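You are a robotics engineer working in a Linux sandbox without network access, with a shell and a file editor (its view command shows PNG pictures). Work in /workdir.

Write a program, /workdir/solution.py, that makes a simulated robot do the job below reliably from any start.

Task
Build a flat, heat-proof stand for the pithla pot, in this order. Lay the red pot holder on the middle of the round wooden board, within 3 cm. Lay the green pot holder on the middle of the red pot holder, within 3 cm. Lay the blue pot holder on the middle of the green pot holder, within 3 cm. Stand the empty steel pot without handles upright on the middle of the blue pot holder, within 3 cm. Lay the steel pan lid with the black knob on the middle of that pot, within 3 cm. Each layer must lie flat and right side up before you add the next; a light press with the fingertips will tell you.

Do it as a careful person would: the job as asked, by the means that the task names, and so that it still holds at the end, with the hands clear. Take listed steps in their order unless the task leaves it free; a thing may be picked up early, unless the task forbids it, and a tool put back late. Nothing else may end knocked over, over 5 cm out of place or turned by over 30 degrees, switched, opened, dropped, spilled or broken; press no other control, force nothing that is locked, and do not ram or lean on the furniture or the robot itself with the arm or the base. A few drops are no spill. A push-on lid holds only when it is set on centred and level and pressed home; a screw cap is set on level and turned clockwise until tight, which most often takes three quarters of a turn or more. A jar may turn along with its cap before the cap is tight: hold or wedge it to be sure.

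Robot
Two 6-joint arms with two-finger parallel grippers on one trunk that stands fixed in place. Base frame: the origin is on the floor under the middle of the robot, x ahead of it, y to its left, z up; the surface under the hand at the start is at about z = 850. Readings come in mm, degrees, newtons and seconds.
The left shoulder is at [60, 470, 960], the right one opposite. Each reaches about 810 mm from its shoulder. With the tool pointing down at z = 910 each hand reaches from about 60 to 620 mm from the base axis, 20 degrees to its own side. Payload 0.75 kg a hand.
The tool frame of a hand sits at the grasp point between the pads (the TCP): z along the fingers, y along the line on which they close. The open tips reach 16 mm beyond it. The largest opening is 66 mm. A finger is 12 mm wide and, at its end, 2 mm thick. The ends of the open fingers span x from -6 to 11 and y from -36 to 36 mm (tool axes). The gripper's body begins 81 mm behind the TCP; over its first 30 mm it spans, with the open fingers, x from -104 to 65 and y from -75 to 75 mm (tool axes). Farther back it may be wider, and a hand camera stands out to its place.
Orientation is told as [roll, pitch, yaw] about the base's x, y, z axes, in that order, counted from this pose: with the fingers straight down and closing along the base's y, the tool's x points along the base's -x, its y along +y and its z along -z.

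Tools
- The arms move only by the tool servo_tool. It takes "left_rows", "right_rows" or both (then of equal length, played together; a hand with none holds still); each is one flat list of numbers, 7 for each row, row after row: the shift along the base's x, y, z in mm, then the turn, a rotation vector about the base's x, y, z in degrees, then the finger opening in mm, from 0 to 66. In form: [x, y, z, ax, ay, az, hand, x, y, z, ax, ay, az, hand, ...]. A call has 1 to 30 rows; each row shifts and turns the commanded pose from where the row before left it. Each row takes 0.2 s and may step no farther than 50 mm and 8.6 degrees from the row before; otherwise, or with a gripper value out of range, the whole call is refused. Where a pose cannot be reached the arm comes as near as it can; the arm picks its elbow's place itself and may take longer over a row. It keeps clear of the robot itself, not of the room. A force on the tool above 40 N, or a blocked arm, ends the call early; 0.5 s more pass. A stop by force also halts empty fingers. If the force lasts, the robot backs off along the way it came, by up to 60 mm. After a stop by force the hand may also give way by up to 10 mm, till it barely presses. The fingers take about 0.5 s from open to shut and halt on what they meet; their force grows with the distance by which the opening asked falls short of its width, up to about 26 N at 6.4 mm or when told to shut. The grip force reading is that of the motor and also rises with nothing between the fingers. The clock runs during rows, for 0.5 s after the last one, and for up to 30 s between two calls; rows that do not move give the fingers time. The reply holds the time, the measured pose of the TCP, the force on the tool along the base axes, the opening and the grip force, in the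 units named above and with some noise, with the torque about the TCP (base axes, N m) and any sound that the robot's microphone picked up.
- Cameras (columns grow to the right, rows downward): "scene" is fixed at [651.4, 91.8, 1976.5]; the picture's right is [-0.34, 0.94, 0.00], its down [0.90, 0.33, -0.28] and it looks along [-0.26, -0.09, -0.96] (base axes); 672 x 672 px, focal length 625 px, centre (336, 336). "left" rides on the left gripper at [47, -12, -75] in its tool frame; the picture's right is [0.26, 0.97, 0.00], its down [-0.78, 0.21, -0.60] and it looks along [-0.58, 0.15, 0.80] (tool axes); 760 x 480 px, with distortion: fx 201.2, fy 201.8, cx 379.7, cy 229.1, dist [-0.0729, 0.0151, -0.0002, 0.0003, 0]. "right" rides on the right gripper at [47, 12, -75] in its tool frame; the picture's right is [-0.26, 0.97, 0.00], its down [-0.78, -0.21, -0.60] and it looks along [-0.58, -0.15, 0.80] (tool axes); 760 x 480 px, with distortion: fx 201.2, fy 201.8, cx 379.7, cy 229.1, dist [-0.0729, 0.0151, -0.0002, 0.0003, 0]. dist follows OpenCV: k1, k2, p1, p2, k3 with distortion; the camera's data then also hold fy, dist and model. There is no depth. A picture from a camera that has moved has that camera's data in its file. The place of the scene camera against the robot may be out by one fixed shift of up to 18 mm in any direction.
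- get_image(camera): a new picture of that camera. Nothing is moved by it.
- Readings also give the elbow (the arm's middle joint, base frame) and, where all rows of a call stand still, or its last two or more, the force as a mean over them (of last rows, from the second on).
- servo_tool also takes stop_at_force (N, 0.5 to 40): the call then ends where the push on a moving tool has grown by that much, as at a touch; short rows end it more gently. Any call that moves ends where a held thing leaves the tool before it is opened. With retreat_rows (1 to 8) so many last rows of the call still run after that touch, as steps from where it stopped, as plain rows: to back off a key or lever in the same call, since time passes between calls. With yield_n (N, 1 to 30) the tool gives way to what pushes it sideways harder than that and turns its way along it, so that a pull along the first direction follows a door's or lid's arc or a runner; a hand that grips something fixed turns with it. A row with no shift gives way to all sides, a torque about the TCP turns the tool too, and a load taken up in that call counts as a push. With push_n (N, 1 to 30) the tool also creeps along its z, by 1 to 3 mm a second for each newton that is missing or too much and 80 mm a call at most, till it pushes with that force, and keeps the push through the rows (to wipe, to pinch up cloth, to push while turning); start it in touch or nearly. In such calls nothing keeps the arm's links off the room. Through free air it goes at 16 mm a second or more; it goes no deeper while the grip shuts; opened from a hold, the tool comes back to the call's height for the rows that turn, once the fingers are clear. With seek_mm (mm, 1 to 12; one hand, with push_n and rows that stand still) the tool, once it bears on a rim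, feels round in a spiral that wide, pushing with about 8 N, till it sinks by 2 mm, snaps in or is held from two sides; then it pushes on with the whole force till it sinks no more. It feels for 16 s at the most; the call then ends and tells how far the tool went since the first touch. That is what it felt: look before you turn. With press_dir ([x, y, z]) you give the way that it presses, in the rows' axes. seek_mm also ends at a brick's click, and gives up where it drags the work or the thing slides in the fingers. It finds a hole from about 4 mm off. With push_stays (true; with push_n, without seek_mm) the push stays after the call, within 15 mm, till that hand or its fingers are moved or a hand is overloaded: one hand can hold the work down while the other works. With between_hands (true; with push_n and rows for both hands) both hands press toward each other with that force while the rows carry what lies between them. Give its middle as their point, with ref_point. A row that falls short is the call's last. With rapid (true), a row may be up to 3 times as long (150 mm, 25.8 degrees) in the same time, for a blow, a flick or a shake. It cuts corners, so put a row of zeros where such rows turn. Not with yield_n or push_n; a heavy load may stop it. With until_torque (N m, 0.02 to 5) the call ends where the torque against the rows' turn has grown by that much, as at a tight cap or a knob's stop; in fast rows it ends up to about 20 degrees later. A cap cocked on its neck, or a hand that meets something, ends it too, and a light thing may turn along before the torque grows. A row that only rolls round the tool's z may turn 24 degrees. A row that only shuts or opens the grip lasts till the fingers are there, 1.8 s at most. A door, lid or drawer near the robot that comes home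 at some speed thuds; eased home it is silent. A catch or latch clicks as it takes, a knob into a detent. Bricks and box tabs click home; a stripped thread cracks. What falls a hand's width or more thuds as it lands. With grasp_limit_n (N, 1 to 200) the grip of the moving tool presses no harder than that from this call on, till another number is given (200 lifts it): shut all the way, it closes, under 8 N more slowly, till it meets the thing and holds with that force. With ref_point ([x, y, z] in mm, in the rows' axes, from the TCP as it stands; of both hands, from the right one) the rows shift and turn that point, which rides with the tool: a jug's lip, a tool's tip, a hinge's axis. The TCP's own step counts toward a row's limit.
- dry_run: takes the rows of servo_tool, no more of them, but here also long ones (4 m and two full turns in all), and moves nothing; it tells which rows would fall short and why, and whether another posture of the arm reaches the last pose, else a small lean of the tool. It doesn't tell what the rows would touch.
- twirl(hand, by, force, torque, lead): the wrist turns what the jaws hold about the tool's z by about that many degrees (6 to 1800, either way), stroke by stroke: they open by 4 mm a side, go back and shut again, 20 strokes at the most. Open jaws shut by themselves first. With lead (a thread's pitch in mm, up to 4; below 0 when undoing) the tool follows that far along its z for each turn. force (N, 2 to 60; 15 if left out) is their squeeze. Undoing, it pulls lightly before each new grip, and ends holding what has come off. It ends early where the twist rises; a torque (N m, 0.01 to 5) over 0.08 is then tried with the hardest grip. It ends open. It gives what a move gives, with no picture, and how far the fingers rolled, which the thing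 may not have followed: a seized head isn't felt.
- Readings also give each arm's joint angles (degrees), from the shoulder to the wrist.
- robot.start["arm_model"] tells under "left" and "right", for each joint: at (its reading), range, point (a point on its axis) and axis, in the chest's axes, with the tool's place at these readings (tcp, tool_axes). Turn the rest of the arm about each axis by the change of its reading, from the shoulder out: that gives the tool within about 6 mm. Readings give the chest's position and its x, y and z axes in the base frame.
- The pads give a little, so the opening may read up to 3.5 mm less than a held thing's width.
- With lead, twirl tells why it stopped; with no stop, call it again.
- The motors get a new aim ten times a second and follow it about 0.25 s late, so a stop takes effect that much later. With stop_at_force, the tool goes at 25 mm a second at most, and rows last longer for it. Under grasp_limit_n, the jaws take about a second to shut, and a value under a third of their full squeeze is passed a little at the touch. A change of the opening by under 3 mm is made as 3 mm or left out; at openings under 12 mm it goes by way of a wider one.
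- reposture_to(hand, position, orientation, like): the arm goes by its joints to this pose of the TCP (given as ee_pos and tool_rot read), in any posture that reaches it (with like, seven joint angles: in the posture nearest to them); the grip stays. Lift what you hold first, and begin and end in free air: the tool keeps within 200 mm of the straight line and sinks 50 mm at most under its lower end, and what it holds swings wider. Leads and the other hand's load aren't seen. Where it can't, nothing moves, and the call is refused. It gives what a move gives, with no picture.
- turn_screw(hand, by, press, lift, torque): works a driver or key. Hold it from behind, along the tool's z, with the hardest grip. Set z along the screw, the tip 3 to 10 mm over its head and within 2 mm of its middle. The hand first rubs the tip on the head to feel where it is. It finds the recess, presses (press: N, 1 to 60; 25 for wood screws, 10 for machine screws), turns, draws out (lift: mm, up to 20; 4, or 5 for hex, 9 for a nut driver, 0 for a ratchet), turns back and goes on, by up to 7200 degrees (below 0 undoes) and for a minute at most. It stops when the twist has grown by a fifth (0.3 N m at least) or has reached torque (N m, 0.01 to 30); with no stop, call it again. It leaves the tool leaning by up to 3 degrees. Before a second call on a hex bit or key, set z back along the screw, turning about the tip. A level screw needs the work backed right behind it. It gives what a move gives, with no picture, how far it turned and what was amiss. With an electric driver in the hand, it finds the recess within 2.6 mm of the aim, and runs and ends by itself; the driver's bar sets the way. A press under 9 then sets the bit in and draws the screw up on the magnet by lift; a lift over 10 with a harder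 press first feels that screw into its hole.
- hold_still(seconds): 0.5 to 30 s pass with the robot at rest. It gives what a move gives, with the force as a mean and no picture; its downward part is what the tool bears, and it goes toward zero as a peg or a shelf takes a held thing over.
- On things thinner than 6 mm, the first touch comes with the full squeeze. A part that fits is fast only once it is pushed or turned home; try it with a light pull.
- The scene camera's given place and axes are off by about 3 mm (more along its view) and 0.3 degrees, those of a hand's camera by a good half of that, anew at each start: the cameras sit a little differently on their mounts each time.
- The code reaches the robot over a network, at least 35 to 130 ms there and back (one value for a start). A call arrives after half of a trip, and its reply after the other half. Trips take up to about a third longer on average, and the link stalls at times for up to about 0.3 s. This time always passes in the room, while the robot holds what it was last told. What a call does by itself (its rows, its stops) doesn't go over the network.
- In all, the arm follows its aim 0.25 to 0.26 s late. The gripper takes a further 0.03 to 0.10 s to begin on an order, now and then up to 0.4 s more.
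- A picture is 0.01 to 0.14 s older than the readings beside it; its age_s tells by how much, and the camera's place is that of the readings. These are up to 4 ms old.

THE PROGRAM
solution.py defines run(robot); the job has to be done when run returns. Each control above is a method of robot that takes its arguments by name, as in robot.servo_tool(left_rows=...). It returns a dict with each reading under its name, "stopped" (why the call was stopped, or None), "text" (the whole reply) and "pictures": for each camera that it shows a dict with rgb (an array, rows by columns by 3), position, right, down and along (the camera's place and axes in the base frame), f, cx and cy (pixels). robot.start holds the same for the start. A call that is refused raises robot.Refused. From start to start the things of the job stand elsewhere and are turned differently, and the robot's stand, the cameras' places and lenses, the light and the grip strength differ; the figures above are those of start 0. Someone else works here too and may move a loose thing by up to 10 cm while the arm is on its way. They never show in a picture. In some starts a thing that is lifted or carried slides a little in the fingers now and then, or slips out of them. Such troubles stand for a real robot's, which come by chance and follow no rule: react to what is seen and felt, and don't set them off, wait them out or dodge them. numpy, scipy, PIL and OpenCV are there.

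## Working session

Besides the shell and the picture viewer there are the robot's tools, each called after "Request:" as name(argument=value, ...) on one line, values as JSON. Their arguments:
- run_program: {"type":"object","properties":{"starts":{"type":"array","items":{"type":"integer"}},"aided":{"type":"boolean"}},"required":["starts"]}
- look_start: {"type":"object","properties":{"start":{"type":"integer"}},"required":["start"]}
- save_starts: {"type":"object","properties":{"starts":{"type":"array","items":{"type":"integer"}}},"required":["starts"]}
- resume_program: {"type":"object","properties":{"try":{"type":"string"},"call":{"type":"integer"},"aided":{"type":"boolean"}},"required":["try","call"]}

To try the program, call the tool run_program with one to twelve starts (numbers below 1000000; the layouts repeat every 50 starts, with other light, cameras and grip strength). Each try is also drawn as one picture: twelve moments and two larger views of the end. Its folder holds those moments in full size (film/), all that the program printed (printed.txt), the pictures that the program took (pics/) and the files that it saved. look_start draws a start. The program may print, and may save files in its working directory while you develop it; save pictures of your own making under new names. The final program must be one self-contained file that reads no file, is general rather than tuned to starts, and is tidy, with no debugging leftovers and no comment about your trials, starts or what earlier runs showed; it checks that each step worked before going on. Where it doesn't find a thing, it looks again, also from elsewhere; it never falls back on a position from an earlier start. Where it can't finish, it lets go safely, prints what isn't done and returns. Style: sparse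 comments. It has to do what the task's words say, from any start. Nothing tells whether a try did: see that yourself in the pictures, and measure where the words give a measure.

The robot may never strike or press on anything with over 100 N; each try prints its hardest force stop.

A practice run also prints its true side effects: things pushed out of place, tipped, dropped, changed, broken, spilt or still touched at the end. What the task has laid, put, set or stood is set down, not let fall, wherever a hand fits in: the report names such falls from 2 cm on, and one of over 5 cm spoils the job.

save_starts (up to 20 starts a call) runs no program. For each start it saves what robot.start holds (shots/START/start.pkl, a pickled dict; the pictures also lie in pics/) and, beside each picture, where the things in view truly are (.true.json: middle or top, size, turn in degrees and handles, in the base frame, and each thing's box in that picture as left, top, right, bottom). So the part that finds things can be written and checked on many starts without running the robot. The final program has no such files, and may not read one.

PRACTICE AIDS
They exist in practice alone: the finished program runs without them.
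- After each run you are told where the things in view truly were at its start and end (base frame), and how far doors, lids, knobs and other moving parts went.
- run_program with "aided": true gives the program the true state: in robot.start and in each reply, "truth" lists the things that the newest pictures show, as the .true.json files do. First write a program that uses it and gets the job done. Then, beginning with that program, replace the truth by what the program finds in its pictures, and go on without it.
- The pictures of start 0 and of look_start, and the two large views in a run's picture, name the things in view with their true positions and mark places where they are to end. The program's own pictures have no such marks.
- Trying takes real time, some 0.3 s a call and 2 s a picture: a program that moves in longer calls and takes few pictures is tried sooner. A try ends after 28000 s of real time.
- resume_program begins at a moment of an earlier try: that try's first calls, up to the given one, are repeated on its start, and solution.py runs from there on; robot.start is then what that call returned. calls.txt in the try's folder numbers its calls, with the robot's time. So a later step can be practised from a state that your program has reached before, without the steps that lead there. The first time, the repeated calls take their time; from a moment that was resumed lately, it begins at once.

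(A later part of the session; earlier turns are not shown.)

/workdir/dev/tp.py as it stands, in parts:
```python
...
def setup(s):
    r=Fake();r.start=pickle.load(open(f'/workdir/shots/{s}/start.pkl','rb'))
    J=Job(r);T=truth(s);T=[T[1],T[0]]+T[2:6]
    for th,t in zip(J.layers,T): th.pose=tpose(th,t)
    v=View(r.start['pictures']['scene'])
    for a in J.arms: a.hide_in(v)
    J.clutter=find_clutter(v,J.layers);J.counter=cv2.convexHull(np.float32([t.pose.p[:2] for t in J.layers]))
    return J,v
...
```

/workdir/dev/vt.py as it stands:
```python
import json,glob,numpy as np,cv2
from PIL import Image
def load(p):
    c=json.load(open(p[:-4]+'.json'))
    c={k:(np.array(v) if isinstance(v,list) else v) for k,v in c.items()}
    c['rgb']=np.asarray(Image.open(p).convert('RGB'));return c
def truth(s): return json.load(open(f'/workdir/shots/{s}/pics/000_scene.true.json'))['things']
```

```bash
cd /workdir && sed -i 's/J.counter=cv2.convexHull(np.float32(\[t.pose.p\[:2\] for t in J.layers\]))/J.counter=find_counter(J.layers)/' dev/tp.py && nproc && cd dev && (for r in "0 1 2 3 4 5 6 7 8 9" "10 11 12 13 14 15 16 17 18 19" "20 21 22 23 24 25 26 27 28 29" "30 31 32 33 34 35 36 37 38 39"; do OMP_NUM_THREADS=1 python3 tp.py $r > /tmp/tp_${r%% *}.txt 2>&1 & done; wait; cat /tmp/tp_0.txt /tmp/tp_10.txt /tmp/tp_20.txt /tmp/tp_30.txt)
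```

```text
2
0: | red l1 L0 h64 | gre r6 L0 h74 | blu r4 L0 h87 | ste r3 L12 h103 | pan l3 L20 h213  4s
1: | red l1 L0 h64 | gre r10 L0 h57 >[360. -80.] l3 L0 h80 | blu r9 L0 h35 >[360. -80.] l3 L0 h96 | ste r7 L12 h35 >[320. -80.] l1 L12 h106 | pan l2 L20 h213  9s
2: | red l1 L0 h63 | gre r4 L0 h74 | blu r4 L0 h88 | ste r3 L20 h105 | pan l3 L20 h213  3s
3: | red l1 L0 h64 | gre l1 L0 h80 | blu r7 L0 h35 >[340. -20.] l2 L0 h98 | ste l5 L20 h105 | pan l2 L20 h213  6s
4: | red l1 L0 h64 | gre r12 L15 h74 | blu r8 L15 h86 | ste r9 L20 h101 | pan l2 L20 h213  8s
5: | red l0 L0 h64 | gre r12 L15 h74 | blu r14 L0 h35 >[ 340. -120.] l5 L0 h94 | ste r8 L20 h100 | pan l2 L20 h213  11s
6: | red l1 L0 h65 | gre r14 L0 h46 >[ 340. -120.] l4 L0 h80 | blu r9 L15 h88 | ste r10 L30 h106 | pan l2 L20 h213  9s
7: | red l1 L0 h65 | gre r12 L15 h74 | blu r10 L15 h87 | ste r9 L20 h101 | pan l2 L20 h213  8s
8: | red l1 L0 h64 | gre r11 L15 h72 | blu r12 L30 h86 | ste r11 L30 h102 | pan l3 L20 h213  8s
9: | red l1 L0 h65 | gre r13 L0 h46 >[ 340. -120.] l5 L0 h78 | blu r12 L15 h88 | ste r12 L30 h103 | pan l3 L20 h213  6s
10: | red l1 L0 h62 | gre r4 L0 h76 | blu r7 L0 h83 | ste r2 L12 h106 | pan l5 L20 h213  4s
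11: | red l1 L0 h65 | gre r15 L0 h46 >[340. -60.] l3 L0 h80 | blu r8 L0 h35 >[340. -80.] l2 L0 h92 | ste r6 L12 h35 >[320. -40.] l1 L12 h111 | pan l2 L20 h213  8s
12: | red l1 L0 h64 | gre r15 L0 h35 >[ 340. -140.] l7 L15 h78 | blu r12 L15 h131 | ste r9 L12 h35 >[ 320. -120.] l4 L12 h108 | pan l2 L20 h213  10s
13: | red l1 L0 h64 | gre l6 L0 h80 | blu r9 L15 h85 | ste r10 L30 h105 | pan l2 L20 h213  8s
14: | red l1 L0 h64 | gre r10 L15 h78 | blu r20 L0 h41 >[ 380. -140.] l9 L15 h92 | ste r9 L12 h35 >[360. -80.] l2 L12 h111 | pan l3 L20 h213  11s
15: | red l4 L0 h80 | gre l9 L15 h78 | blu r9 L15 h85 | ste r9 L30 h103 | pan l2 L20 h213  8s
16: | red l1 L0 h63 | gre r17 L0 h46 >[ 520. -100.] r7 L15 h77 | blu r9 L15 h88 | ste r12 L30 h100 | pan l2 L20 h210  10s
17: | red l1 L0 h65 | gre r14 L0 h46 >[ 340. -120.] l4 L0 h80 | blu r14 L0 h35 >[ 340. -120.] l5 L0 h94 | ste r8 L20 h101 | pan l2 L20 h213  8s
18: | red l1 L0 h65 | gre r14 L15 h46 >[340. -80.] l2 L0 h80 | blu r8 L0 h35 >[340. -80.] l3 L0 h92 | ste r7 L12 h35 >[360. -40.] l1 L12 h108 | pan l2 L20 h210  7s
19: | red l1 L0 h63 | gre r5 L0 h74 | blu r4 L0 h86 | ste r4 L20 h105 | pan l3 L20 h213  2s
20: | red l1 L0 h65 | gre r7 L0 h74 | blu r13 L0 h87 | ste r4 L20 h103 | pan l2 L20 h210  5s
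21: | red l1 L0 h64 | gre r6 L0 h74 | blu r4 L0 h86 | ste r6 L20 h106 | pan l3 L20 h213  6s
22: | red l2 L0 h64 | gre r8 L15 h80 | blu r9 L15 h86 | ste r9 L20 h102 | pan l2 L20 h213  7s
23: | red l1 L0 h64 | gre r6 L0 h73 | blu r4 L0 h86 | ste r3 L12 h103 | pan l3 L20 h213  4s
24: | red l1 L0 h79 | gre r7 L15 h78 | blu r9 L15 h82 | ste r8 L20 h101 | pan l2 L20 h213  8s
25: | red l1 L0 h65 | gre r8 L0 h35 >[340. -40.] l2 L0 h80 | blu r8 L0 h35 >[340. -40.] l2 L0 h96 | ste r7 L12 h35 >[320. -80.] l1 L12 h105 | pan l2 L20 h213  12s
26: | red l1 L0 h64 | gre r6 L0 h74 | blu r4 L0 h86 | ste r3 L12 h103 | pan l3 L20 h213  5s
27: | red l1 L0 h65 | gre r5 L0 h74 | blu r3 L0 h86 | ste r3 L12 h103 | pan l3 L20 h213  5s
28: | red l3 L0 h64 | gre r6 L0 h74 | blu r7 L0 h88 | ste r3 L12 h105 | pan l3 L20 h213  5s
29: | red l1 L0 h64 | gre r13 L0 h46 >[320. -80.] l2 L0 h78 | blu r9 L0 h35 >[320. -80.] l2 L0 h91 | ste r7 L12 h35 >[320. -80.] l1 L12 h106 | pan l2 L20 h213  10s
30: | red l0 L0 h64 | gre r9 L0 h35 >[380. -80.] l4 L0 h80 | blu r15 L15 h35 >[380. -80.] l3 L0 h94 | ste r9 L12 h35 >[360. -80.] l2 L12 h106 | pan l2 L20 h213  8s
31: | red l5 L0 h81 | gre r12 L0 h35 >[340. -80.] l2 L0 h80 | blu r9 L0 h35 >[ 320. -100.] l2 L0 h92 | ste r12 L20 h35 >[320. -80.] l1 L12 h106 | pan l2 L20 h213  10s
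32: | red l1 L0 h64 | gre r3 L0 h78 | blu r16 L0 h87 | ste r3 L20 h102 | pan l3 L20 h213  4s
33: | red l6 L0 h78 | gre r14 L0 h46 >[360. -80.] l3 L0 h81 | blu r9 L0 h35 >[360. -80.] l3 L0 h94 | ste r7 L12 h35 >[320. -40.] l1 L12 h111 | pan l2 L20 h213  11s
34: | red l1 L0 h64 | gre r12 L0 h35 >[ 320. -120.] l4 L0 h80 | blu r9 L15 h88 | ste r9 L12 h35 >[ 320. -120.] l4 L12 h108 | pan l2 L20 h213  9s
35: | red l1 L0 h67 | gre r8 L15 h80 | blu r13 L15 h87 | ste r10 L30 h106 | pan l2 L20 h213  8s
36: | red l2 L0 h63 | gre r3 L0 h76 | blu r2 L0 h87 | ste r4 L20 h105 | pan l5 L20 h213  3s
37: | red l5 L0 h80 | gre r7 L0 h74 | blu r6 L0 h88 | ste r7 L20 h105 | pan l2 L20 h210  7s
38: | red l2 L0 h64 | gre r17 L0 h35 >[ 320. -180.] r8 L15 h78 | blu r23 L0 h35 >[ 400. -300.] r8 L15 h88 | ste r9 L30 h101 | pan l2 L20 h213  10s
39: | red l1 L0 h64 | gre r9 L0 h46 >[340. -60.] l2 L0 h80 | blu r9 L0 h35 >[340. -80.] l2 L0 h92 | ste r12 L20 h35 >[320. -80.] l1 L12 h106 | pan l2 L20 h213  6s
```

Request:
run_program(starts=[8,14,11,38,15,17,18,19,20,22,24,31], aided=true)

```text
start 8: the program ran to its end; ended at 504 s after 468 calls; force stops 0; side effects: none; picture: runs/015_start8/film.png
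truly, at the start (base frame, mm): pot holder middle [388.0, 393.0, 856.0], turned 99.0 degrees; round rolling board middle [420.0, 120.0, 861.0], turned -90.0 degrees; pot holder middle [395.0, -176.0, 856.0], turned 0.0 degrees; pot holder middle [368.0, -408.0, 856.0], turned 3.0 degrees; small steel pot middle [646.0, -166.0, 894.0], turned -60.0 degrees; steel pan lid middle [640.0, 340.0, 870.0], turned -90.0 degrees
truly, at the end (base frame, mm): pot holder middle [411.0, 120.0, 878.0], turned 103.0 degrees; round rolling board middle [419.0, 122.0, 861.0], turned -91.0 degrees; pot holder middle [414.0, 118.0, 888.0], turned 145.0 degrees; pot holder middle [415.0, 121.0, 899.0], turned 115.0 degrees; small steel pot middle [417.0, 116.0, 947.0], turned -43.0 degrees; steel pan lid middle [414.0, 116.0, 1011.0], turned -93.0 degrees; top brown cabinet drawer middle [571.0, 150.0, 728.0], slid to 0.0 (shut 0.0, open 575.0); cumin seed cup middle [803.0, 74.0, 868.0], turned -90.0 degrees
truly, parts that move: top brown cabinet drawer slides from 0 (shut) to 575 (open) mm: 0 at the start, 0 to 0 on the way, 0 at the end; second brown cabinet drawer slides from 0 (shut) to 575 (open) mm: 0 at the start, 0 to 0 on the way, 0 at the end
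[20] choose red p left cost 1 lean 0 camx 1.0 stack [422.4 123.1 878. ]
Trying again: the red pot holder is not in the fingers
[42] choose red p left cost 1 lean 0 camx 1.0 stack [422.4 123.2 878. ]
[109] choose green right cost 11 lean 15 camx 1.0 stack [419.4 128.7 888.5]
[182] choose blue  right cost 12 lean 30 camx -0.9 stack [422.5 127.2 899. ]
[253] choose steel right cost 11 lean 30 camx 0.7 stack [418.6 125.4 991.5]
[325] choose steel left cost 0 lean 12 camx 1.0 stack [418.6 125.4 991.5]
Trying again: the steel pot has been moved
[356] choose steel left cost 0 lean 12 camx 0.0 stack [418.6 125.4 991.5]
Trying again: the steel pot is not where it was
[395] choose steel left cost 0 lean 12 camx 0.9 stack [418.6 125.4 991.5]
Trying again: the steel pot is not where it was
[419] choose pan l left cost 3 lean 20 camx -0.9 stack [417.1 116.4 992.5]
Done: each layer lies flat on the middle of the one below.

start 14: the program ran to its end; ended at 468 s after 425 calls; force stops 0; side effects: none; picture: runs/015_start14/film.png
truly, at the start (base frame, mm): pot holder middle [379.0, 368.0, 856.0], turned -98.0 degrees; round rolling board middle [420.0, 120.0, 861.0], turned -90.0 degrees; pot holder middle [400.0, -138.0, 856.0], turned -168.0 degrees; pot holder middle [390.0, -380.0, 856.0], turned -180.0 degrees; small steel pot middle [617.0, -186.0, 894.0], turned -5.0 degrees; steel pan lid middle [640.0, 340.0, 870.0], turned -90.0 degrees; top brown cabinet drawer middle [571.0, 150.0, 728.0], slid to 0.0 (shut 0.0, open 575.0)
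truly, at the end (base frame, mm): pot holder middle [422.0, 126.0, 878.0], turned -45.0 degrees; round rolling board middle [420.0, 120.0, 861.0], turned -90.0 degrees; pot holder middle [413.0, 113.0, 888.0], turned 165.0 degrees; pot holder middle [414.0, 116.0, 899.0], turned 133.0 degrees; small steel pot middle [417.0, 128.0, 947.0], turned -1.0 degrees; steel pan lid middle [417.0, 130.0, 1011.0], turned -105.0 degrees; top brown cabinet drawer middle [571.0, 150.0, 728.0], slid to 0.0 (shut 0.0, open 575.0)
truly, parts that move: top brown cabinet drawer slides from 0 (shut) to 575 (open) mm: 0 at the start, 0 to 0 on the way, 0 at the end; second brown cabinet drawer slides from 0 (shut) to 575 (open) mm: 0 at the start, 0 to 0 on the way, 0 at the end
[19] choose red p left cost 1 lean 0 camx -1.0 stack [412.3 118.  878. ]
[74] choose green right cost 10 lean 15 camx 1.0 stack [416.9 128.2 888.5]
Trying again: the right arm was stopped: stopped in row 2 (right hand): the held thing left the tool; the commanded pose is now the measured one
[98] choose green right cost 11 lean 15 camx -1.0 stack [415.5 128.8 888.5]
[158] choose blue  right cost 15 lean 0 camx 1.0 relay [ 420. -340.  856.]
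[202] choose blue  right cost 9 lean 15 camx 1.0 stack [416.3 127.3 899. ]
[274] choose steel right cost 9 lean 12 camx 0.5 relay [360. -80. 938.]
[316] choose steel left cost 2 lean 12 camx 0.9 stack [414.7 125.2 991.5]
[372] choose pan l left cost 3 lean 20 camx -0.9 stack [414.9 130.5 992.5]
Done: each layer lies flat on the middle of the one below.

start 11: the program ran to its end; ended at 484 s after 460 calls; force stops 0; side effects: none; picture: runs/015_start11/film.png
truly, at the start (base frame, mm): pot holder middle [356.0, 436.0, 856.0], turned -109.0 degrees; round rolling board middle [370.0, 170.0, 861.0], turned -90.0 degrees; pot holder middle [350.0, -70.0, 856.0], turned -90.0 degrees; pot holder middle [326.0, -273.0, 856.0], turned 87.0 degrees; small steel pot middle [560.0, -135.0, 894.0], turned 7.0 degrees; steel pan lid middle [624.0, 371.0, 870.0], turned 179.0 degrees; top brown cabinet drawer middle [521.0, 200.0, 728.0], slid to 0.0 (shut 0.0, open 575.0)
truly, at the end (base frame, mm): pot holder middle [372.0, 168.0, 878.0], turned -89.0 degrees; round rolling board middle [370.0, 170.0, 861.0], turned -90.0 degrees; pot holder middle [366.0, 175.0, 888.0], turned 70.0 degrees; pot holder middle [370.0, 174.0, 899.0], turned 42.0 degrees; small steel pot middle [369.0, 171.0, 947.0], turned 8.0 degrees; steel pan lid middle [368.0, 170.0, 1011.0], turned 180.0 degrees; chopped green chilli bowl middle [340.0, -540.0, 868.0], turned -90.0 degrees
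truly, parts that move: top brown cabinet drawer slides from 0 (shut) to 575 (open) mm: 0 at the start, 0 to 0 on the way, 0 at the end; second brown cabinet drawer slides from 0 (shut) to 575 (open) mm: 0 at the start, 0 to 0 on the way, 0 at the end
[22] choose red p left cost 1 lean 0 camx -1.0 stack [365.8 174.5 878. ]
[83] choose green right cost 15 lean 0 camx -1.0 relay [340. -60. 856.]
[131] choose green left cost 3 lean 0 camx -1.0 stack [376.5 177.5 888.5]
[191] choose blue  right cost 8 lean 0 camx -1.0 relay [340. -80. 856.]
[235] choose blue  left cost 2 lean 0 camx 1.0 stack [373.1 167.4 899. ]
[298] choose steel right cost 6 lean 12 camx 0.5 relay [320. -40. 938.]
[341] choose steel left cost 1 lean 12 camx 0.7 stack [371.  175.7 991.5]
[401] choose pan l left cost 2 lean 20 camx -0.9 stack [370.  174.8 992.5]
Done: each layer lies flat on the middle of the one below.

start 38: the program ran to its end; ended at 413 s after 397 calls; force stops 0; side effects: none; picture: runs/015_start38/film.png
truly, at the start (base frame, mm): pot holder middle [346.0, 377.0, 856.0], turned 91.0 degrees; round rolling board middle [370.0, 120.0, 861.0], turned -90.0 degrees; pot holder middle [401.0, -171.0, 856.0], turned -69.0 degrees; pot holder middle [319.0, -405.0, 856.0], turned 88.0 degrees; small steel pot middle [647.0, -159.0, 894.0], turned -100.0 degrees; steel pan lid middle [590.0, 340.0, 870.0], turned -90.0 degrees; top brown cabinet drawer middle [521.0, 150.0, 728.0], slid to 0.0 (shut 0.0, open 575.0)
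truly, at the end (base frame, mm): pot holder middle [357.0, 119.0, 878.0], turned 93.0 degrees; round rolling board middle [370.0, 120.0, 861.0], turned -90.0 degrees; pot holder middle [368.0, 125.0, 888.0], turned 30.0 degrees; pot holder middle [371.0, 127.0, 899.0], turned -2.0 degrees; small steel pot middle [366.0, 116.0, 947.0], turned -83.0 degrees; steel pan lid middle [363.0, 118.0, 1011.0], turned -91.0 degrees
truly, parts that move: top brown cabinet drawer slides from 0 (shut) to 575 (open) mm: 0 at the start, 0 to 0 on the way, 0 at the end; second brown cabinet drawer slides from 0 (shut) to 575 (open) mm: 0 at the start, 0 to 0 on the way, 0 at the end; pot cupboard drawer slides from 0 (shut) to 575 (open) mm: 0 at the start, 0 to 0 on the way, 0 at the end
[20] choose red p left cost 3 lean 0 camx 1.0 stack [372.6 122.5 878. ]
[77] choose green right cost 12 lean 0 camx -1.0 relay [ 320. -120.  856.]
[116] choose green left cost 4 lean 0 camx 1.0 stack [369.8 118.7 888.5]
[176] choose blue  right cost 18 lean 15 camx 1.0 relay [ 320. -120.  856.]
Trying again: the blue pot holder is not where it was
[185] choose blue  right cost 21 lean 0 camx 1.0 relay [ 320. -120.  856.]
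[228] choose blue  left cost 4 lean 0 camx 1.0 stack [364.1 114.1 899. ]
[294] choose steel right cost 9 lean 30 camx 0.7 stack [365.5 123.  991.5]
[348] choose pan l left cost 2 lean 20 camx -0.9 stack [363.7 116.6 992.5]
Done: each layer lies flat on the middle of the one below.

start 15: the program ran to its end; ended at 401 s after 361 calls; force stops 0; side effects: none; picture: runs/015_start15/film.png
truly, at the start (base frame, mm): pot holder middle [351.0, 420.0, 856.0], turned 87.0 degrees; round rolling board middle [370.0, 120.0, 861.0], turned -90.0 degrees; pot holder middle [322.0, -146.0, 856.0], turned -14.0 degrees; pot holder middle [437.0, -421.0, 856.0], turned -1.0 degrees; small steel pot middle [602.0, -116.0, 894.0], turned -9.0 degrees; steel pan lid middle [590.0, 340.0, 870.0], turned -90.0 degrees; top brown cabinet drawer middle [521.0, 150.0, 728.0], slid to 0.0 (shut 0.0, open 575.0)
truly, at the end (base frame, mm): pot holder middle [360.0, 112.0, 878.0], turned 95.0 degrees; round rolling board middle [370.0, 119.0, 861.0], turned -90.0 degrees; pot holder middle [364.0, 114.0, 888.0], turned 35.0 degrees; pot holder middle [369.0, 101.0, 898.0], turned 153.0 degrees; small steel pot middle [368.0, 100.0, 947.0], turned 6.0 degrees; steel pan lid middle [368.0, 97.0, 1010.0], turned -92.0 degrees; top brown cabinet drawer middle [521.0, 150.0, 728.0], slid to 0.0 (shut 0.0, open 575.0)
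truly, parts that move: top brown cabinet drawer slides from 0 (shut) to 575 (open) mm: 0 at the start, 0 to 0 on the way, 0 at the end; second brown cabinet drawer slides from 0 (shut) to 575 (open) mm: 0 at the start, 0 to 0 on the way, 0 at the end
[19] choose red p left cost 4 lean 0 camx 1.0 stack [370.2 123.9 878. ]
[75] choose green left cost 9 lean 15 camx -1.0 stack [364.8 117.8 888.5]
Trying again: the fingers did not get to the green pot holder
[94] choose green right cost 9 lean 0 camx -1.0 relay [ 320. -120.  856.]
[131] choose green left cost 4 lean 0 camx 1.0 stack [367.6 118.5 888.5]
[187] choose blue  right cost 8 lean 15 camx 1.0 stack [362.4 124.5 899. ]
[257] choose steel right cost 6 lean 20 camx 0.7 stack [364.4 111.4 991.5]
[309] choose pan l left cost 2 lean 20 camx -0.8 stack [363.6 101.6 992.5]
Done: each layer lies flat on the middle of the one below.

start 17: the program ran to its end; ended at 613 s after 534 calls; force stops 5, the hardest at 40 N; side effects: none; picture: runs/015_start17/film.png
truly, at the start (base frame, mm): pot holder middle [327.0, 367.0, 856.0], turned -13.0 degrees; round rolling board middle [370.0, 120.0, 861.0], turned -90.0 degrees; pot holder middle [350.0, -120.0, 856.0], turned -90.0 degrees; pot holder middle [335.0, -337.0, 856.0], turned -92.0 degrees; small steel pot middle [554.0, -198.0, 894.0], turned 1.0 degrees; steel pan lid middle [590.0, 340.0, 870.0], turned -90.0 degrees; top brown cabinet drawer middle [521.0, 150.0, 728.0], slid to 0.0 (shut 0.0, open 575.0)
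truly, at the end (base frame, mm): pot holder middle [369.0, 126.0, 878.0], turned -15.0 degrees; round rolling board middle [370.0, 120.0, 861.0], turned -90.0 degrees; pot holder middle [362.0, 115.0, 888.0], turned 149.0 degrees; pot holder middle [364.0, 113.0, 899.0], turned 179.0 degrees; small steel pot middle [366.0, 114.0, 947.0], turned 2.0 degrees; steel pan lid middle [366.0, 116.0, 1011.0], turned -88.0 degrees
truly, parts that move: top brown cabinet drawer slides from 0 (shut) to 575 (open) mm: 0 at the start, 0 to 0 on the way, 0 at the end; second brown cabinet drawer slides from 0 (shut) to 575 (open) mm: 0 at the start, 0 to 0 on the way, 0 at the end
[21] choose red p left cost 1 lean 0 camx -1.0 stack [367.6 104.8 878. ]
[81] choose green right cost 10 lean 0 camx 1.0 stack [369.7 114.5 888.5]
[140] choose blue  right cost 14 lean 0 camx -1.0 relay [ 340. -340.  856.]
[183] choose blue  right cost 7 lean 15 camx -1.0 stack [364.9 116.3 899. ]
[243] choose steel right cost 5 lean 20 camx 0.9 stack [363.  110.9 991.5]
Trying again: the right arm was stopped: stopped in row 2 (right hand): the force on the tool passed its limit at 40 N (the readings are from after the stop); the commanded pose is now the measured one
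[281] choose steel right cost 5 lean 20 camx 0.9 stack [362.9 110.9 991.5]
Trying again: the right arm was stopped: stopped in row 2 (right hand): the force on the tool passed its limit at 40 N (the readings are from after the stop); the commanded pose is now the measured one
[319] choose steel right cost 5 lean 20 camx 0.9 stack [363.  111.  991.5]
Trying again: the right arm was stopped: stopped in row 2 (right hand): the force on the tool passed its limit at 40 N (the readings are from after the stop); the commanded pose is now the measured one
[355] choose steel right cost 5 lean 20 camx 0.9 stack [362.9 111.  991.5]
Trying again: the right arm was stopped: stopped in row 1 (right hand): the force on the tool passed its limit at 40 N (the readings are from after the stop); the commanded pose is now the measured one
[392] choose steel right cost 5 lean 20 camx 0.9 stack [362.9 110.9 991.5]
Trying again: the right arm was stopped: stopped in row 2 (right hand): the force on the tool passed its limit at 40 N (the readings are from after the stop); the commanded pose is now the measured one
[426] choose steel right cost 5 lean 20 camx 0.9 stack [362.9 111.  991.5]
[481] choose pan l left cost 2 lean 20 camx -0.8 stack [366.9 104.  992.5]
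Done: each layer lies flat on the middle of the one below.

start 18: the program ran to its end; ended at 467 s after 454 calls; force stops 0; side effects: none; picture: runs/015_start18/film.png
truly, at the start (base frame, mm): pot holder middle [351.0, 421.0, 856.0], turned -3.0 degrees; round rolling board middle [318.0, 176.0, 861.0], turned -88.0 degrees; pot holder middle [350.0, -70.0, 856.0], turned -90.0 degrees; pot holder middle [368.0, -279.0, 856.0], turned 90.0 degrees; small steel pot middle [557.0, -77.0, 894.0], turned -176.0 degrees; steel pan lid middle [590.0, 390.0, 870.0], turned -90.0 degrees; top brown cabinet drawer middle [521.0, 200.0, 728.0], slid to 0.0 (shut 0.0, open 575.0)
truly, at the end (base frame, mm): pot holder middle [312.0, 174.0, 878.0], turned 2.0 degrees; round rolling board middle [313.0, 177.0, 861.0], turned -86.0 degrees; pot holder middle [311.0, 167.0, 888.0], turned 76.0 degrees; pot holder middle [314.0, 164.0, 899.0], turned 107.0 degrees; small steel pot middle [318.0, 182.0, 948.0], turned -175.0 degrees; steel pan lid middle [313.0, 181.0, 1011.0], turned -85.0 degrees; chopped green chilli bowl middle [340.0, -540.0, 868.0], turned -90.0 degrees
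truly, parts that move: top brown cabinet drawer slides from 0 (shut) to 575 (open) mm: 0 at the start, 0 to 0 on the way, 0 at the end; second brown cabinet drawer slides from 0 (shut) to 575 (open) mm: 0 at the start, 0 to 0 on the way, 0 at the end
[20] choose red p left cost 1 lean 0 camx -1.0 stack [315.1 176.2 878. ]
[91] choose green right cost 14 lean 0 camx -1.0 relay [340. -60. 856.]
[134] choose green left cost 2 lean 0 camx -1.0 stack [317.  181.8 888.5]
[201] choose blue  right cost 8 lean 0 camx -1.0 relay [340. -80. 856.]
[241] choose blue  left cost 3 lean 0 camx -1.0 stack [320.8 172.8 899. ]
[309] choose steel right cost 7 lean 12 camx 0.7 relay [360. -40. 938.]
[338] choose steel left cost 1 lean 12 camx 0.9 stack [319.2 173.4 991.5]
[401] choose pan l left cost 2 lean 20 camx -0.8 stack [315.7 185.9 992.5]
Done: each layer lies flat on the middle of the one below.

start 19: the program ran to its end; ended at 333 s after 319 calls; force stops 0; side effects: none; picture: runs/015_start19/film.png
truly, at the start (base frame, mm): pot holder middle [320.0, 452.0, 856.0], turned 167.0 degrees; round rolling board middle [370.0, 70.0, 861.0], turned -90.0 degrees; pot holder middle [365.0, -168.0, 856.0], turned -96.0 degrees; pot holder middle [422.0, -424.0, 856.0], turned 1.0 degrees; small steel pot middle [602.0, -121.0, 894.0], turned -86.0 degrees; steel pan lid middle [590.0, 290.0, 870.0], turned -90.0 degrees; top brown cabinet drawer middle [521.0, 100.0, 728.0], slid to 0.0 (shut 0.0, open 575.0)
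truly, at the end (base frame, mm): pot holder middle [360.0, 73.0, 878.0], turned 119.0 degrees; round rolling board middle [367.0, 74.0, 861.0], turned -92.0 degrees; pot holder middle [372.0, 77.0, 888.0], turned 150.0 degrees; pot holder middle [371.0, 81.0, 899.0], turned 118.0 degrees; small steel pot middle [371.0, 79.0, 947.0], turned -68.0 degrees; steel pan lid middle [371.0, 84.0, 1011.0], turned -89.0 degrees
truly, parts that move: top brown cabinet drawer slides from 0 (shut) to 575 (open) mm: 0 at the start, 0 to 0 on the way, 0 at the end
[20] choose red p left cost 1 lean 0 camx -1.0 stack [372.4  68.2 878. ]
[88] choose green right cost 6 lean 0 camx 1.0 stack [376.6  80.6 888.5]
[153] choose blue  right cost 5 lean 0 camx -1.0 stack [379.2  81.1 899. ]
[217] choose steel right cost 4 lean 20 camx 0.7 stack [375.1  78.9 991.5]
[271] choose pan l left cost 3 lean 20 camx -0.7 stack [372.4  74.8 992.5]
Done: each layer lies flat on the middle of the one below.

start 20: the program ran to its end; ended at 504 s after 430 calls; force stops 0; side effects: none; picture: runs/015_start20/film.png
truly, at the start (base frame, mm): pot holder middle [350.0, 360.0, 856.0], turned -90.0 degrees; round rolling board middle [333.0, 103.0, 861.0], turned 179.0 degrees; pot holder middle [350.0, -120.0, 856.0], turned -90.0 degrees; pot holder middle [306.0, -396.0, 856.0], turned 86.0 degrees; small steel pot middle [595.0, -122.0, 894.0], turned -110.0 degrees; steel pan lid middle [590.0, 340.0, 870.0], turned -90.0 degrees; top brown cabinet drawer middle [521.0, 150.0, 728.0], slid to 0.0 (shut 0.0, open 575.0)
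truly, at the end (base frame, mm): pot holder middle [426.0, 98.0, 878.0], turned -13.0 degrees; round rolling board middle [431.0, 92.0, 861.0], turned 179.0 degrees; pot holder middle [424.0, 95.0, 888.0], turned 15.0 degrees; pot holder middle [425.0, 91.0, 899.0], turned 44.0 degrees; small steel pot middle [420.0, 79.0, 947.0], turned -110.0 degrees; steel pan lid middle [419.0, 79.0, 1010.0], turned -88.0 degrees
truly, parts that move: top brown cabinet drawer slides from 0 (shut) to 575 (open) mm: 0 at the start, 0 to 0 on the way, 0 at the end; second brown cabinet drawer slides from 0 (shut) to 575 (open) mm: 0 at the start, 0 to 0 on the way, 0 at the end; pot cupboard drawer slides from 0 (shut) to 575 (open) mm: 0 at the start, 0 to 0 on the way, 0 at the end
[19] choose red p left cost 1 lean 0 camx -1.0 stack [435.2  82.2 878. ]
[71] choose green right cost 11 lean 0 camx -1.0 relay [ 300. -120.  856.]
[107] choose green left cost 3 lean 0 camx 1.0 stack [433.7  81.8 888.5]
[168] choose blue  right cost 17 lean 15 camx 1.0 relay [ 320. -120.  856.]
[210] choose blue  left cost 4 lean 0 camx 1.0 stack [435.1  81.2 899. ]
[271] choose steel right cost 10 lean 30 camx 0.9 stack [432.7  83.6 991.5]
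[327] choose pan l left cost 4 lean 20 camx -0.7 stack [425.1  73.5 992.5]
Trying again: the left arm was stopped: stopped in row 5 (left hand): the held thing left the tool; the commanded pose is now the measured one
[344] choose pan l left cost 4 lean 20 camx -0.7 stack [425.1  73.5 992.5]
[386] choose pan l left cost 1 lean 20 camx -0.8 stack [425.1  73.5 992.5]
Done: each layer lies flat on the middle of the one below.

start 22: the program ran to its end; ended at 531 s after 485 calls; force stops 10, the hardest at 40 N; side effects: none; picture: runs/015_start22/film.png
truly, at the start (base frame, mm): pot holder middle [320.0, 353.0, 856.0], turned 97.0 degrees; round rolling board middle [370.0, 120.0, 861.0], turned -90.0 degrees; pot holder middle [382.0, -138.0, 856.0], turned 89.0 degrees; pot holder middle [374.0, -355.0, 856.0], turned 5.0 degrees; small steel pot middle [598.0, -130.0, 894.0], turned -164.0 degrees; steel pan lid middle [590.0, 340.0, 870.0], turned -90.0 degrees; top brown cabinet drawer middle [521.0, 150.0, 728.0], slid to 0.0 (shut 0.0, open 575.0); chopped coriander bowl middle [655.0, -340.0, 868.0], turned -90.0 degrees
truly, at the end (base frame, mm): pot holder middle [358.0, 121.0, 878.0], turned 84.0 degrees; round rolling board middle [369.0, 123.0, 861.0], turned -92.0 degrees; pot holder middle [361.0, 113.0, 888.0], turned 145.0 degrees; pot holder middle [362.0, 107.0, 899.0], turned 179.0 degrees; small steel pot middle [366.0, 116.0, 947.0], turned -157.0 degrees; steel pan lid middle [370.0, 119.0, 1011.0], turned -94.0 degrees; chopped green chilli bowl middle [340.0, -590.0, 868.0], turned -90.0 degrees
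truly, parts that move: top brown cabinet drawer slides from 0 (shut) to 575 (open) mm: 0 at the start, 0 to 0 on the way, 0 at the end; second brown cabinet drawer slides from 0 (shut) to 575 (open) mm: 0 at the start, 0 to 0 on the way, 0 at the end
 40 N (the readings are from after the stop); the commanded pose is now the measured one
Trying again: the right arm was stopped: stopped in row 4 (right hand): the force on the tool passed its limit at 40 N (the readings are from after the stop); the commanded pose is now the measured one
[252] choose steel right cost 7 lean 20 camx 0.9 stack [353.2 125.9 991.5]
Trying again: the right arm was stopped: stopped in row 3 (right hand): the force on the tool passed its limit at 40 N (the readings are from after the stop); the commanded pose is now the measured one
Trying again: the right arm was stopped: stopped in row 4 (right hand): the force on the tool passed its limit at 40 N (the readings are from after the stop); the commanded pose is now the measured one
Trying again: the right arm was stopped: stopped in row 4 (right hand): the force on the tool passed its limit at 40 N (the readings are from after the stop); the commanded pose is now the measured one
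Trying again: the right arm was stopped: stopped in row 4 (right hand): the force on the tool passed its limit at 40 N (the readings are from after the stop); the commanded pose is now the measured one
[293] choose steel right cost 7 lean 20 camx 0.9 stack [353.2 126.  991.5]
Trying again: the right arm was stopped: stopped in row 3 (right hand): the force on the tool passed its limit at 40 N (the readings are from after the stop); the commanded pose is now the measured one
Trying again: the right arm was stopped: stopped in row 4 (right hand): the force on the tool passed its limit at 40 N (the readings are from after the stop); the commanded pose is now the measured one
Trying again: the right arm was stopped: stopped in row 4 (right hand): the force on the tool passed its limit at 40 N (the readings are from after the stop); the commanded pose is now the measured one
[337] choose steel right cost 7 lean 20 camx 0.9 stack [353.2 125.8 991.5]
[396] choose pan l left cost 2 lean 20 camx -0.9 stack [362.4 123.8 992.5]
Trying again: the left arm was stopped: stopped in row 6 (left hand): the held thing left the tool; the commanded pose is now the measured one
[415] choose pan l left cost 3 lean 20 camx -0.7 stack [362.4 123.8 992.5]
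Trying again: the left arm was stopped: stopped in row 3 (left hand): the held thing left the tool; the commanded pose is now the measured one
[432] choose pan l left cost 3 lean 20 camx -0.9 stack [362.4 123.8 992.5]
Done: each layer lies flat on the middle of the one below.

start 24: the program ran to its end; ended at 597 s after 526 calls; force stops 8, the hardest at 40 N; side effects: none; picture: runs/015_start24/film.png
truly, at the start (base frame, mm): pot holder middle [332.0, 446.0, 856.0], turned 161.0 degrees; round rolling board middle [370.0, 120.0, 861.0], turned -90.0 degrees; pot holder middle [315.0, -154.0, 856.0], turned 178.0 degrees; pot holder middle [323.0, -435.0, 856.0], turned -89.0 degrees; small steel pot middle [570.0, -182.0, 894.0], turned -99.0 degrees; steel pan lid middle [590.0, 340.0, 870.0], turned -90.0 degrees
truly, at the end (base frame, mm): pot holder middle [366.0, 119.0, 878.0], turned 149.0 degrees; round rolling board middle [370.0, 120.0, 861.0], turned -90.0 degrees; pot holder middle [369.0, 118.0, 888.0], turned 180.0 degrees; pot holder middle [366.0, 121.0, 899.0], turned 134.0 degrees; small steel pot middle [561.0, -164.0, 894.0], turned -101.0 degrees; steel pan lid middle [590.0, 340.0, 870.0], turned -90.0 degrees
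truly, parts that move: top brown cabinet drawer slides from 0 (shut) to 575 (open) mm: 0 at the start, 0 to 0 on the way, 0 at the end; second brown cabinet drawer slides from 0 (shut) to 575 (open) mm: 0 at the start, 0 to 0 on the way, 0 at the end
ean 0 camx -1.0 stack [366.9 116.3 878. ]
[79] choose green right cost 7 lean 15 camx -1.0 stack [365.  118.9 888.5]
[148] choose blue  right cost 9 lean 15 camx -1.0 stack [367.9 118.5 899. ]
[227] choose steel right cost 6 lean 20 camx 0.9 stack [365.8 115.9 991.5]
Trying again: the right arm was stopped: stopped in row 2 (right hand): the force on the tool passed its limit at 40 N (the readings are from after the stop); the commanded pose is now the measured one
[263] choose steel right cost 6 lean 20 camx 0.9 stack [365.8 115.9 991.5]
Trying again: the right arm was stopped: stopped in row 1 (right hand): the force on the tool passed its limit at 40 N (the readings are from after the stop); the commanded pose is now the measured one
[302] choose steel right cost 6 lean 20 camx 0.9 stack [365.6 116.2 991.5]
Trying again: the right arm was stopped: stopped in row 2 (right hand): the force on the tool passed its limit at 40 N (the readings are from after the stop); the commanded pose is now the measured one
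[339] choose steel right cost 6 lean 20 camx 0.7 stack [365.6 116.2 991.5]
Trying again: the right arm was stopped: stopped in row 1 (right hand): the force on the tool passed its limit at 40 N (the readings are from after the stop); the commanded pose is now the measured one
[376] choose steel right cost 6 lean 20 camx 0.9 stack [365.5 116.2 991.5]
Trying again: the right arm was stopped: stopped in row 1 (right hand): the force on the tool passed its limit at 40 N (the readings are from after the stop); the commanded pose is now the measured one
[413] choose steel right cost 6 lean 20 camx 0.9 stack [365.4 116.2 991.5]
Trying again: the right arm was stopped: stopped in row 1 (right hand): the force on the tool passed its limit at 40 N (the readings are from after the stop); the commanded pose is now the measured one
[453] choose steel right cost 6 lean 20 camx 0.9 stack [365.2 116.5 991.5]
Trying again: the right arm was stopped: stopped in row 1 (right hand): the force on the tool passed its limit at 40 N (the readings are from after the stop); the commanded pose is now the measured one
[489] choose steel right cost 6 lean 20 camx 0.9 stack [365.2 116.5 991.5]
Trying again: the right arm was stopped: stopped in row 1 (right hand): the force on the tool passed its limit at 40 N (the readings are from after the stop); the commanded pose is now the measured one
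Stopped: the steel pot would not lie flat in the middle. Not in place: steel pot, pan lid.

start 31: the program ran to its end; ended at 490 s after 441 calls; force stops 0; side effects: none; picture: runs/015_start31/film.png
truly, at the start (base frame, mm): pot holder middle [344.0, 437.0, 856.0], turned 86.0 degrees; round rolling board middle [370.0, 170.0, 861.0], turned -90.0 degrees; pot holder middle [350.0, -70.0, 856.0], turned -90.0 degrees; pot holder middle [324.0, -350.0, 856.0], turned -93.0 degrees; small steel pot middle [598.0, -44.0, 894.0], turned -73.0 degrees; steel pan lid middle [590.0, 390.0, 870.0], turned -90.0 degrees; top brown cabinet drawer middle [521.0, 200.0, 728.0], slid to 0.0 (shut 0.0, open 575.0)
truly, at the end (base frame, mm): pot holder middle [371.0, 177.0, 878.0], turned 56.0 degrees; round rolling board middle [370.0, 170.0, 861.0], turned -90.0 degrees; pot holder middle [380.0, 177.0, 888.0], turned 23.0 degrees; pot holder middle [382.0, 176.0, 899.0], turned -4.0 degrees; small steel pot middle [372.0, 172.0, 947.0], turned -78.0 degrees; steel pan lid middle [369.0, 172.0, 1011.0], turned -105.0 degrees; chopped green chilli bowl middle [340.0, -540.0, 868.0], turned -90.0 degrees
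truly, parts that move: top brown cabinet drawer slides from 0 (shut) to 575 (open) mm: 0 at the start, 0 to 0 on the way, 0 at the end; second brown cabinet drawer slides from 0 (shut) to 575 (open) mm: 0 at the start, 0 to 0 on the way, 0 at the end
[20] choose red p left cost 5 lean 0 camx 1.0 stack [370.4 160.1 878. ]
[78] choose green right cost 11 lean 0 camx 1.0 relay [ 320. -100.  856.]
[120] choose green left cost 2 lean 0 camx 1.0 stack [368.4 156.9 888.5]
[180] choose blue  right cost 9 lean 0 camx -1.0 relay [ 320. -100.  856.]
[232] choose blue  left cost 3 lean 0 camx 1.0 stack [372.4 157.6 899. ]
[290] choose steel right cost 11 lean 20 camx 0.7 relay [320. -80. 938.]
[329] choose steel left cost 1 lean 12 camx 1.0 stack [375.9 163.9 991.5]
[380] choose pan l left cost 2 lean 20 camx -0.7 stack [368.7 164.1 992.5]
Done: each layer lies flat on the middle of the one below.
```

```bash
cd /workdir && grep -n "choose steel" runs/015_start24/log.txt | head -3; awk '/choose steel/{c++} c==1' runs/015_start24/log.txt | cut -c1-220 | head -75
```

```text
311:  => choose steel right cost 6 lean 20 camx 0.9 stack [365.8 115.9 991.5]
373:  => choose steel right cost 6 lean 20 camx 0.9 stack [365.8 115.9 991.5]
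438:  => choose steel right cost 6 lean 20 camx 0.9 stack [365.6 116.2 991.5]
  => choose steel right cost 6 lean 20 camx 0.9 stack [365.8 115.9 991.5]
TAKE steel pot
  [228] r p [ 519.5 -267.1 1014.7] lead [ 3.6  0.4 -2.7] [ 0.8 -2.1 -0.3] op 56.2 f [-10.8  -3.7  -1.1] [ 514.6   72.1 -123.5] 
SIGHT steel pot
  [229] PIC 31 right truth [570.0, -182.0, 894.0] yaw -99.0 tilt 0 z [850.0, 938.0]
  => sight None bias [-2.4 -9.9  3. ] twist [-0.5 -1.2  5. ]
  [230] r p [ 522.1 -258.2  977.5] lead [ 0.6  3.  -6.9] [ 0.8 -1.4 -0.1] op 56.2 f [2.  0.8 6.7] [ 494.7   62.5 -124.3] 
SIGHT steel pot
  [231] PIC 32 right truth [570.0, -182.0, 894.0] yaw -99.0 tilt 0 z [850.0, 938.0]
  => sight None bias [-2.1 -9.8  3.2] twist [-0.7 -1.4  5.1]
  [232] r p [ 522.6 -249.2  952.3] lead [ 0.8  2.6 -5.8] [ 0.9 -1.5 -0.2] op 56.2 f [-0.4 -1.6  5.9] [ 491.5   59.9 -124.5] 
SIGHT steel pot
  [233] PIC 33 right truth [570.0, -182.0, 894.0] yaw -99.0 tilt 0 z [850.0, 938.0]
  => sight None bias [-2.1 -9.9  3. ] twist [-0.7 -1.5  5.1]
  [234] r p [ 528.4 -242.   930.9] lead [-0.2  1.8 -5.7] [ 0.9 -1.4 -0.4] op 56.2 f [3.1 0.1 7.1] [ 491.3   57.1 -124.6] 
  [235] r p [ 528.  -241.2  930.3] lead [ 0.2  1.  -5.1] [ 0.8 -1.5 -0.4] op 7.6 f [-2.2 -0.9  5.5] [ 491.2   57.1 -124.5] 
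  [236] r p [ 524.6 -242.2  942.9] lead [ 3.6  2.  17.3] [ 1.7 -3.7 -0.4] op 7.6 f [-7.8 -2.  -9.1] [ 500.4   62.3 -123.2] 
  [237] r p [ 527.8 -241.   955.5] lead [ 3.8  1.8 27.1] [ 2.3 -4.7 -0.5] op 7.6 f [  0.9  -0.2 -12.4] [ 503.6   62.8 -123.1] 
MEASURE_HOLD
  [238] PIC 34 right truth [568.0, -183.0, 919.0] yaw -98.0 tilt 0 z [874.0, 964.0]
  => measure_hold hold [  2.7 -66.7  17.6] lean [-0.4  0.3  0. ] pose [ 565.8 -195.   963.7] op 7.6
  [239] PIC 35 scene truth [569.0, -183.0, 919.0] yaw -98.0 tilt 0 z [875.0, 964.0]
CARRY
  [240] r p [ 432.2  -87.  1036.7] lead [1.2 2.1 8.1] [ 1.7 -2.3 -0.2] op 7.6 f [-14.  -13.6 -11.2] [535.4  71.4 -98.7] 
  [241] r p [ 332.7   66.3 1033.6] lead [-0.2  3.4  7.2] [ 1.8 -1.9 -0.2] op 7.6 f [-13.6 -27.5 -13.1] [600.5  90.1 -81.5] 
MEASURE_HOLD
  [242] PIC 36 right truth [368.0, 128.0, 998.0] yaw -94.0 tilt 1 z [952.0, 1043.0]
  => measure_hold hold [  2.4 -67.   17.8] lean [-0.3  0.2  0. ] pose [ 367.1  115.1 1042.6] op 7.6
ALIGN
  [243] r p [332.8  70.1 987.3] lead [0. 0. 0.] [0. 0. 0.] op 8.0 f [-2.6 -4.8 -2. ] [592.6  83.7 -80.9] stopped in row 2 (right hand): the force on the tool passed its limit at 40 N (the readings are from after the stop
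TROUBLE align the right arm was stopped: stopped in row 2 (right hand): the force on the tool passed its limit at 40 N (the readings are from after the stop); the commanded pose is now the measured one
TROUBLE lay the right arm was stopped: stopped in row 2 (right hand): the force on the tool passed its limit at 40 N (the readings are from after the stop); the commanded pose is now the measured one
RECOVER
CARRY
  [244] r p [ 430.4  -81.7 1002.5] lead [ 0.7 -3.4 14.6] [ 1.3 -1.6 -0.2] op 8.0 f [18.3 19.2  2.8] [534.   71.1 -98.8] 
  [245] r p [ 525.6 -243.9  983.2] lead [ 4.3  0.2 -5. ] [-0.5 -0.5  0.1] op 8.0 f [-18.4  -7.1  -6.9] [ 501.3   62.8 -123.8] 
MEASURE_HOLD
  [246] PIC 37 right truth [568.0, -185.0, 950.0] yaw -99.0 tilt 3 z [901.0, 999.0]
  => measure_hold hold [  2.7 -65.6  17.4] lean [ 1.8 -1.2  0. ] pose [ 563.1 -199.4  995. ] op 8.0
SET_DOWN
  [247] r p [ 532.2 -241.3  952.6] lead [  2.    2.5 -10.8] [-1.1 -0.1  0.3] op 8.0 f [ 2.7 -0.5  4.7] [ 500.3   60.3 -124.1] 
  [248] r p [ 530.1 -239.   950.5] lead [ 1.9  2.5 -8.7] [-1.2  0.4 -0. ] op 8.0 f [-5.8 -4.  -0.7] [ 499.7   60.2 -124.1] 
  [249] r p [ 529.2 -239.3  948.1] lead [ 2.7  2.7 -9. ] [-1.  -0.2  0.1] op 8.0 f [-2.6 -1.6  2.4] [ 499.9   60.5 -123.9] 
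  [250] r p [ 529.7 -239.2  945.3] lead [ 2.5  2.8 -8.9] [-0.9 -0.2  0.1] op 8.0 f [-2.2 -1.8  2.5] [ 499.7   60.3 -123.9] 
  [251] r p [ 531.2 -238.8  943.4] lead [ 1.2  2.5 -9.7] [-1.  -0.1  0.2] op 8.0 f [ 0.8 -1.   3.5] [ 499.9   59.9 -123.9] 
  [252] r p [ 530.9 -239.   941.2] lead [  0.8   2.6 -10.2] [-1.  -0.1  0.3] op 8.0 f [4.  1.5 5.3] [ 498.8   59.5 -123.9] 
  [253] r p [ 530.3 -239.3  938.9] lead [  0.9   2.8 -10.7] [-0.9 -0.   0.3] op 8.0 f [ 2.4 -0.2  4.5] [ 497.2   59.  -123.9] 
  [254] r p [ 530.  -239.4  936. ] lead [  1.    3.1 -10.5] [-1.   0.   0.3] op 8.0 f [2.2 0.4 5.4] [ 495.6   58.3 -124.1] 
  [255] r p [ 529.8 -239.   933.1] lead [  1.2   2.9 -10.3] [-1.  -0.1  0.2] op 8.0 f [ 0.2 -1.   4.5] [ 495.2   58.1 -124.3] 
  [256] r p [ 529.9 -239.   930.8] lead [  1.2   2.9 -10.7] [-0.9 -0.   0.2] op 8.0 f [3.1 0.9 4.3] [ 494.4   57.7 -124.4] 
  [257] r p [ 530.2 -238.6  930. ] lead [  0.9   2.4 -12.6] [-1.1  0.2  0.2] op 8.0 f [ 8.6  2.4 11.3] [ 493.6   57.2 -124.6] 
  [258] r p [ 530.1 -238.6  930. ] lead [ 1.   2.4 -5.8] [-1.1  0.2  0.2] op 8.0 f [-4.6 -1.7 -0.9] [ 493.5   57.2 -124.6] 
  [259] r p [ 529.1 -239.3  930.3] lead [ 1.   0.7 -0.3] [-0.2 -0.6 -0.2] op 8.0 f [ 3.1  2.6 -2.5] [ 494.1   57.9 -125. ] 
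LET_GO
  [260] r p [ 528.1 -238.5  929.8] lead [ 2.  -0.1  0.2] [-0.6 -0.8 -0.3] op 55.9 f [12.9  6.3  1.7] [ 493.4   57.8 -125.4] 
  [261] r p [ 513.8 -257.9  984.8] lead [ 2.2 -1.7 10.6] [-0.1 -1.7 -0.2] op 55.9 f [ 1.   0.9 -8.7] [ 500.3   67.4 -125.3] 
SURVEY
  [262] r p [ 122.2 -239.3 1069.9] lead [-0.1 -0.8 -2.9] [ 2.3  1.4 -0.2] op 55.9 f [ 2.1  2.5 -8.2] [398.2  94.8   5.7] 
  [263] PIC 38 scene truth [570.0, -180.0, 894.0] yaw -98.0 tilt 0 z [850.0, 938.0]
  => survey rou[364.1 111.4 861. ]-0 red[367.9 118.1 878. ]-121 gre[363.9 120.2 888.5]-90 blu[369.8 119.9 899. ]-135 ste[ 567.  -191.5  938. ]-0 pan[587.7 334.  851. ]0 off [  7.7   4.5   5.8 368.6 525.9]
LAY steel pot
CHOOSE steel pot
```

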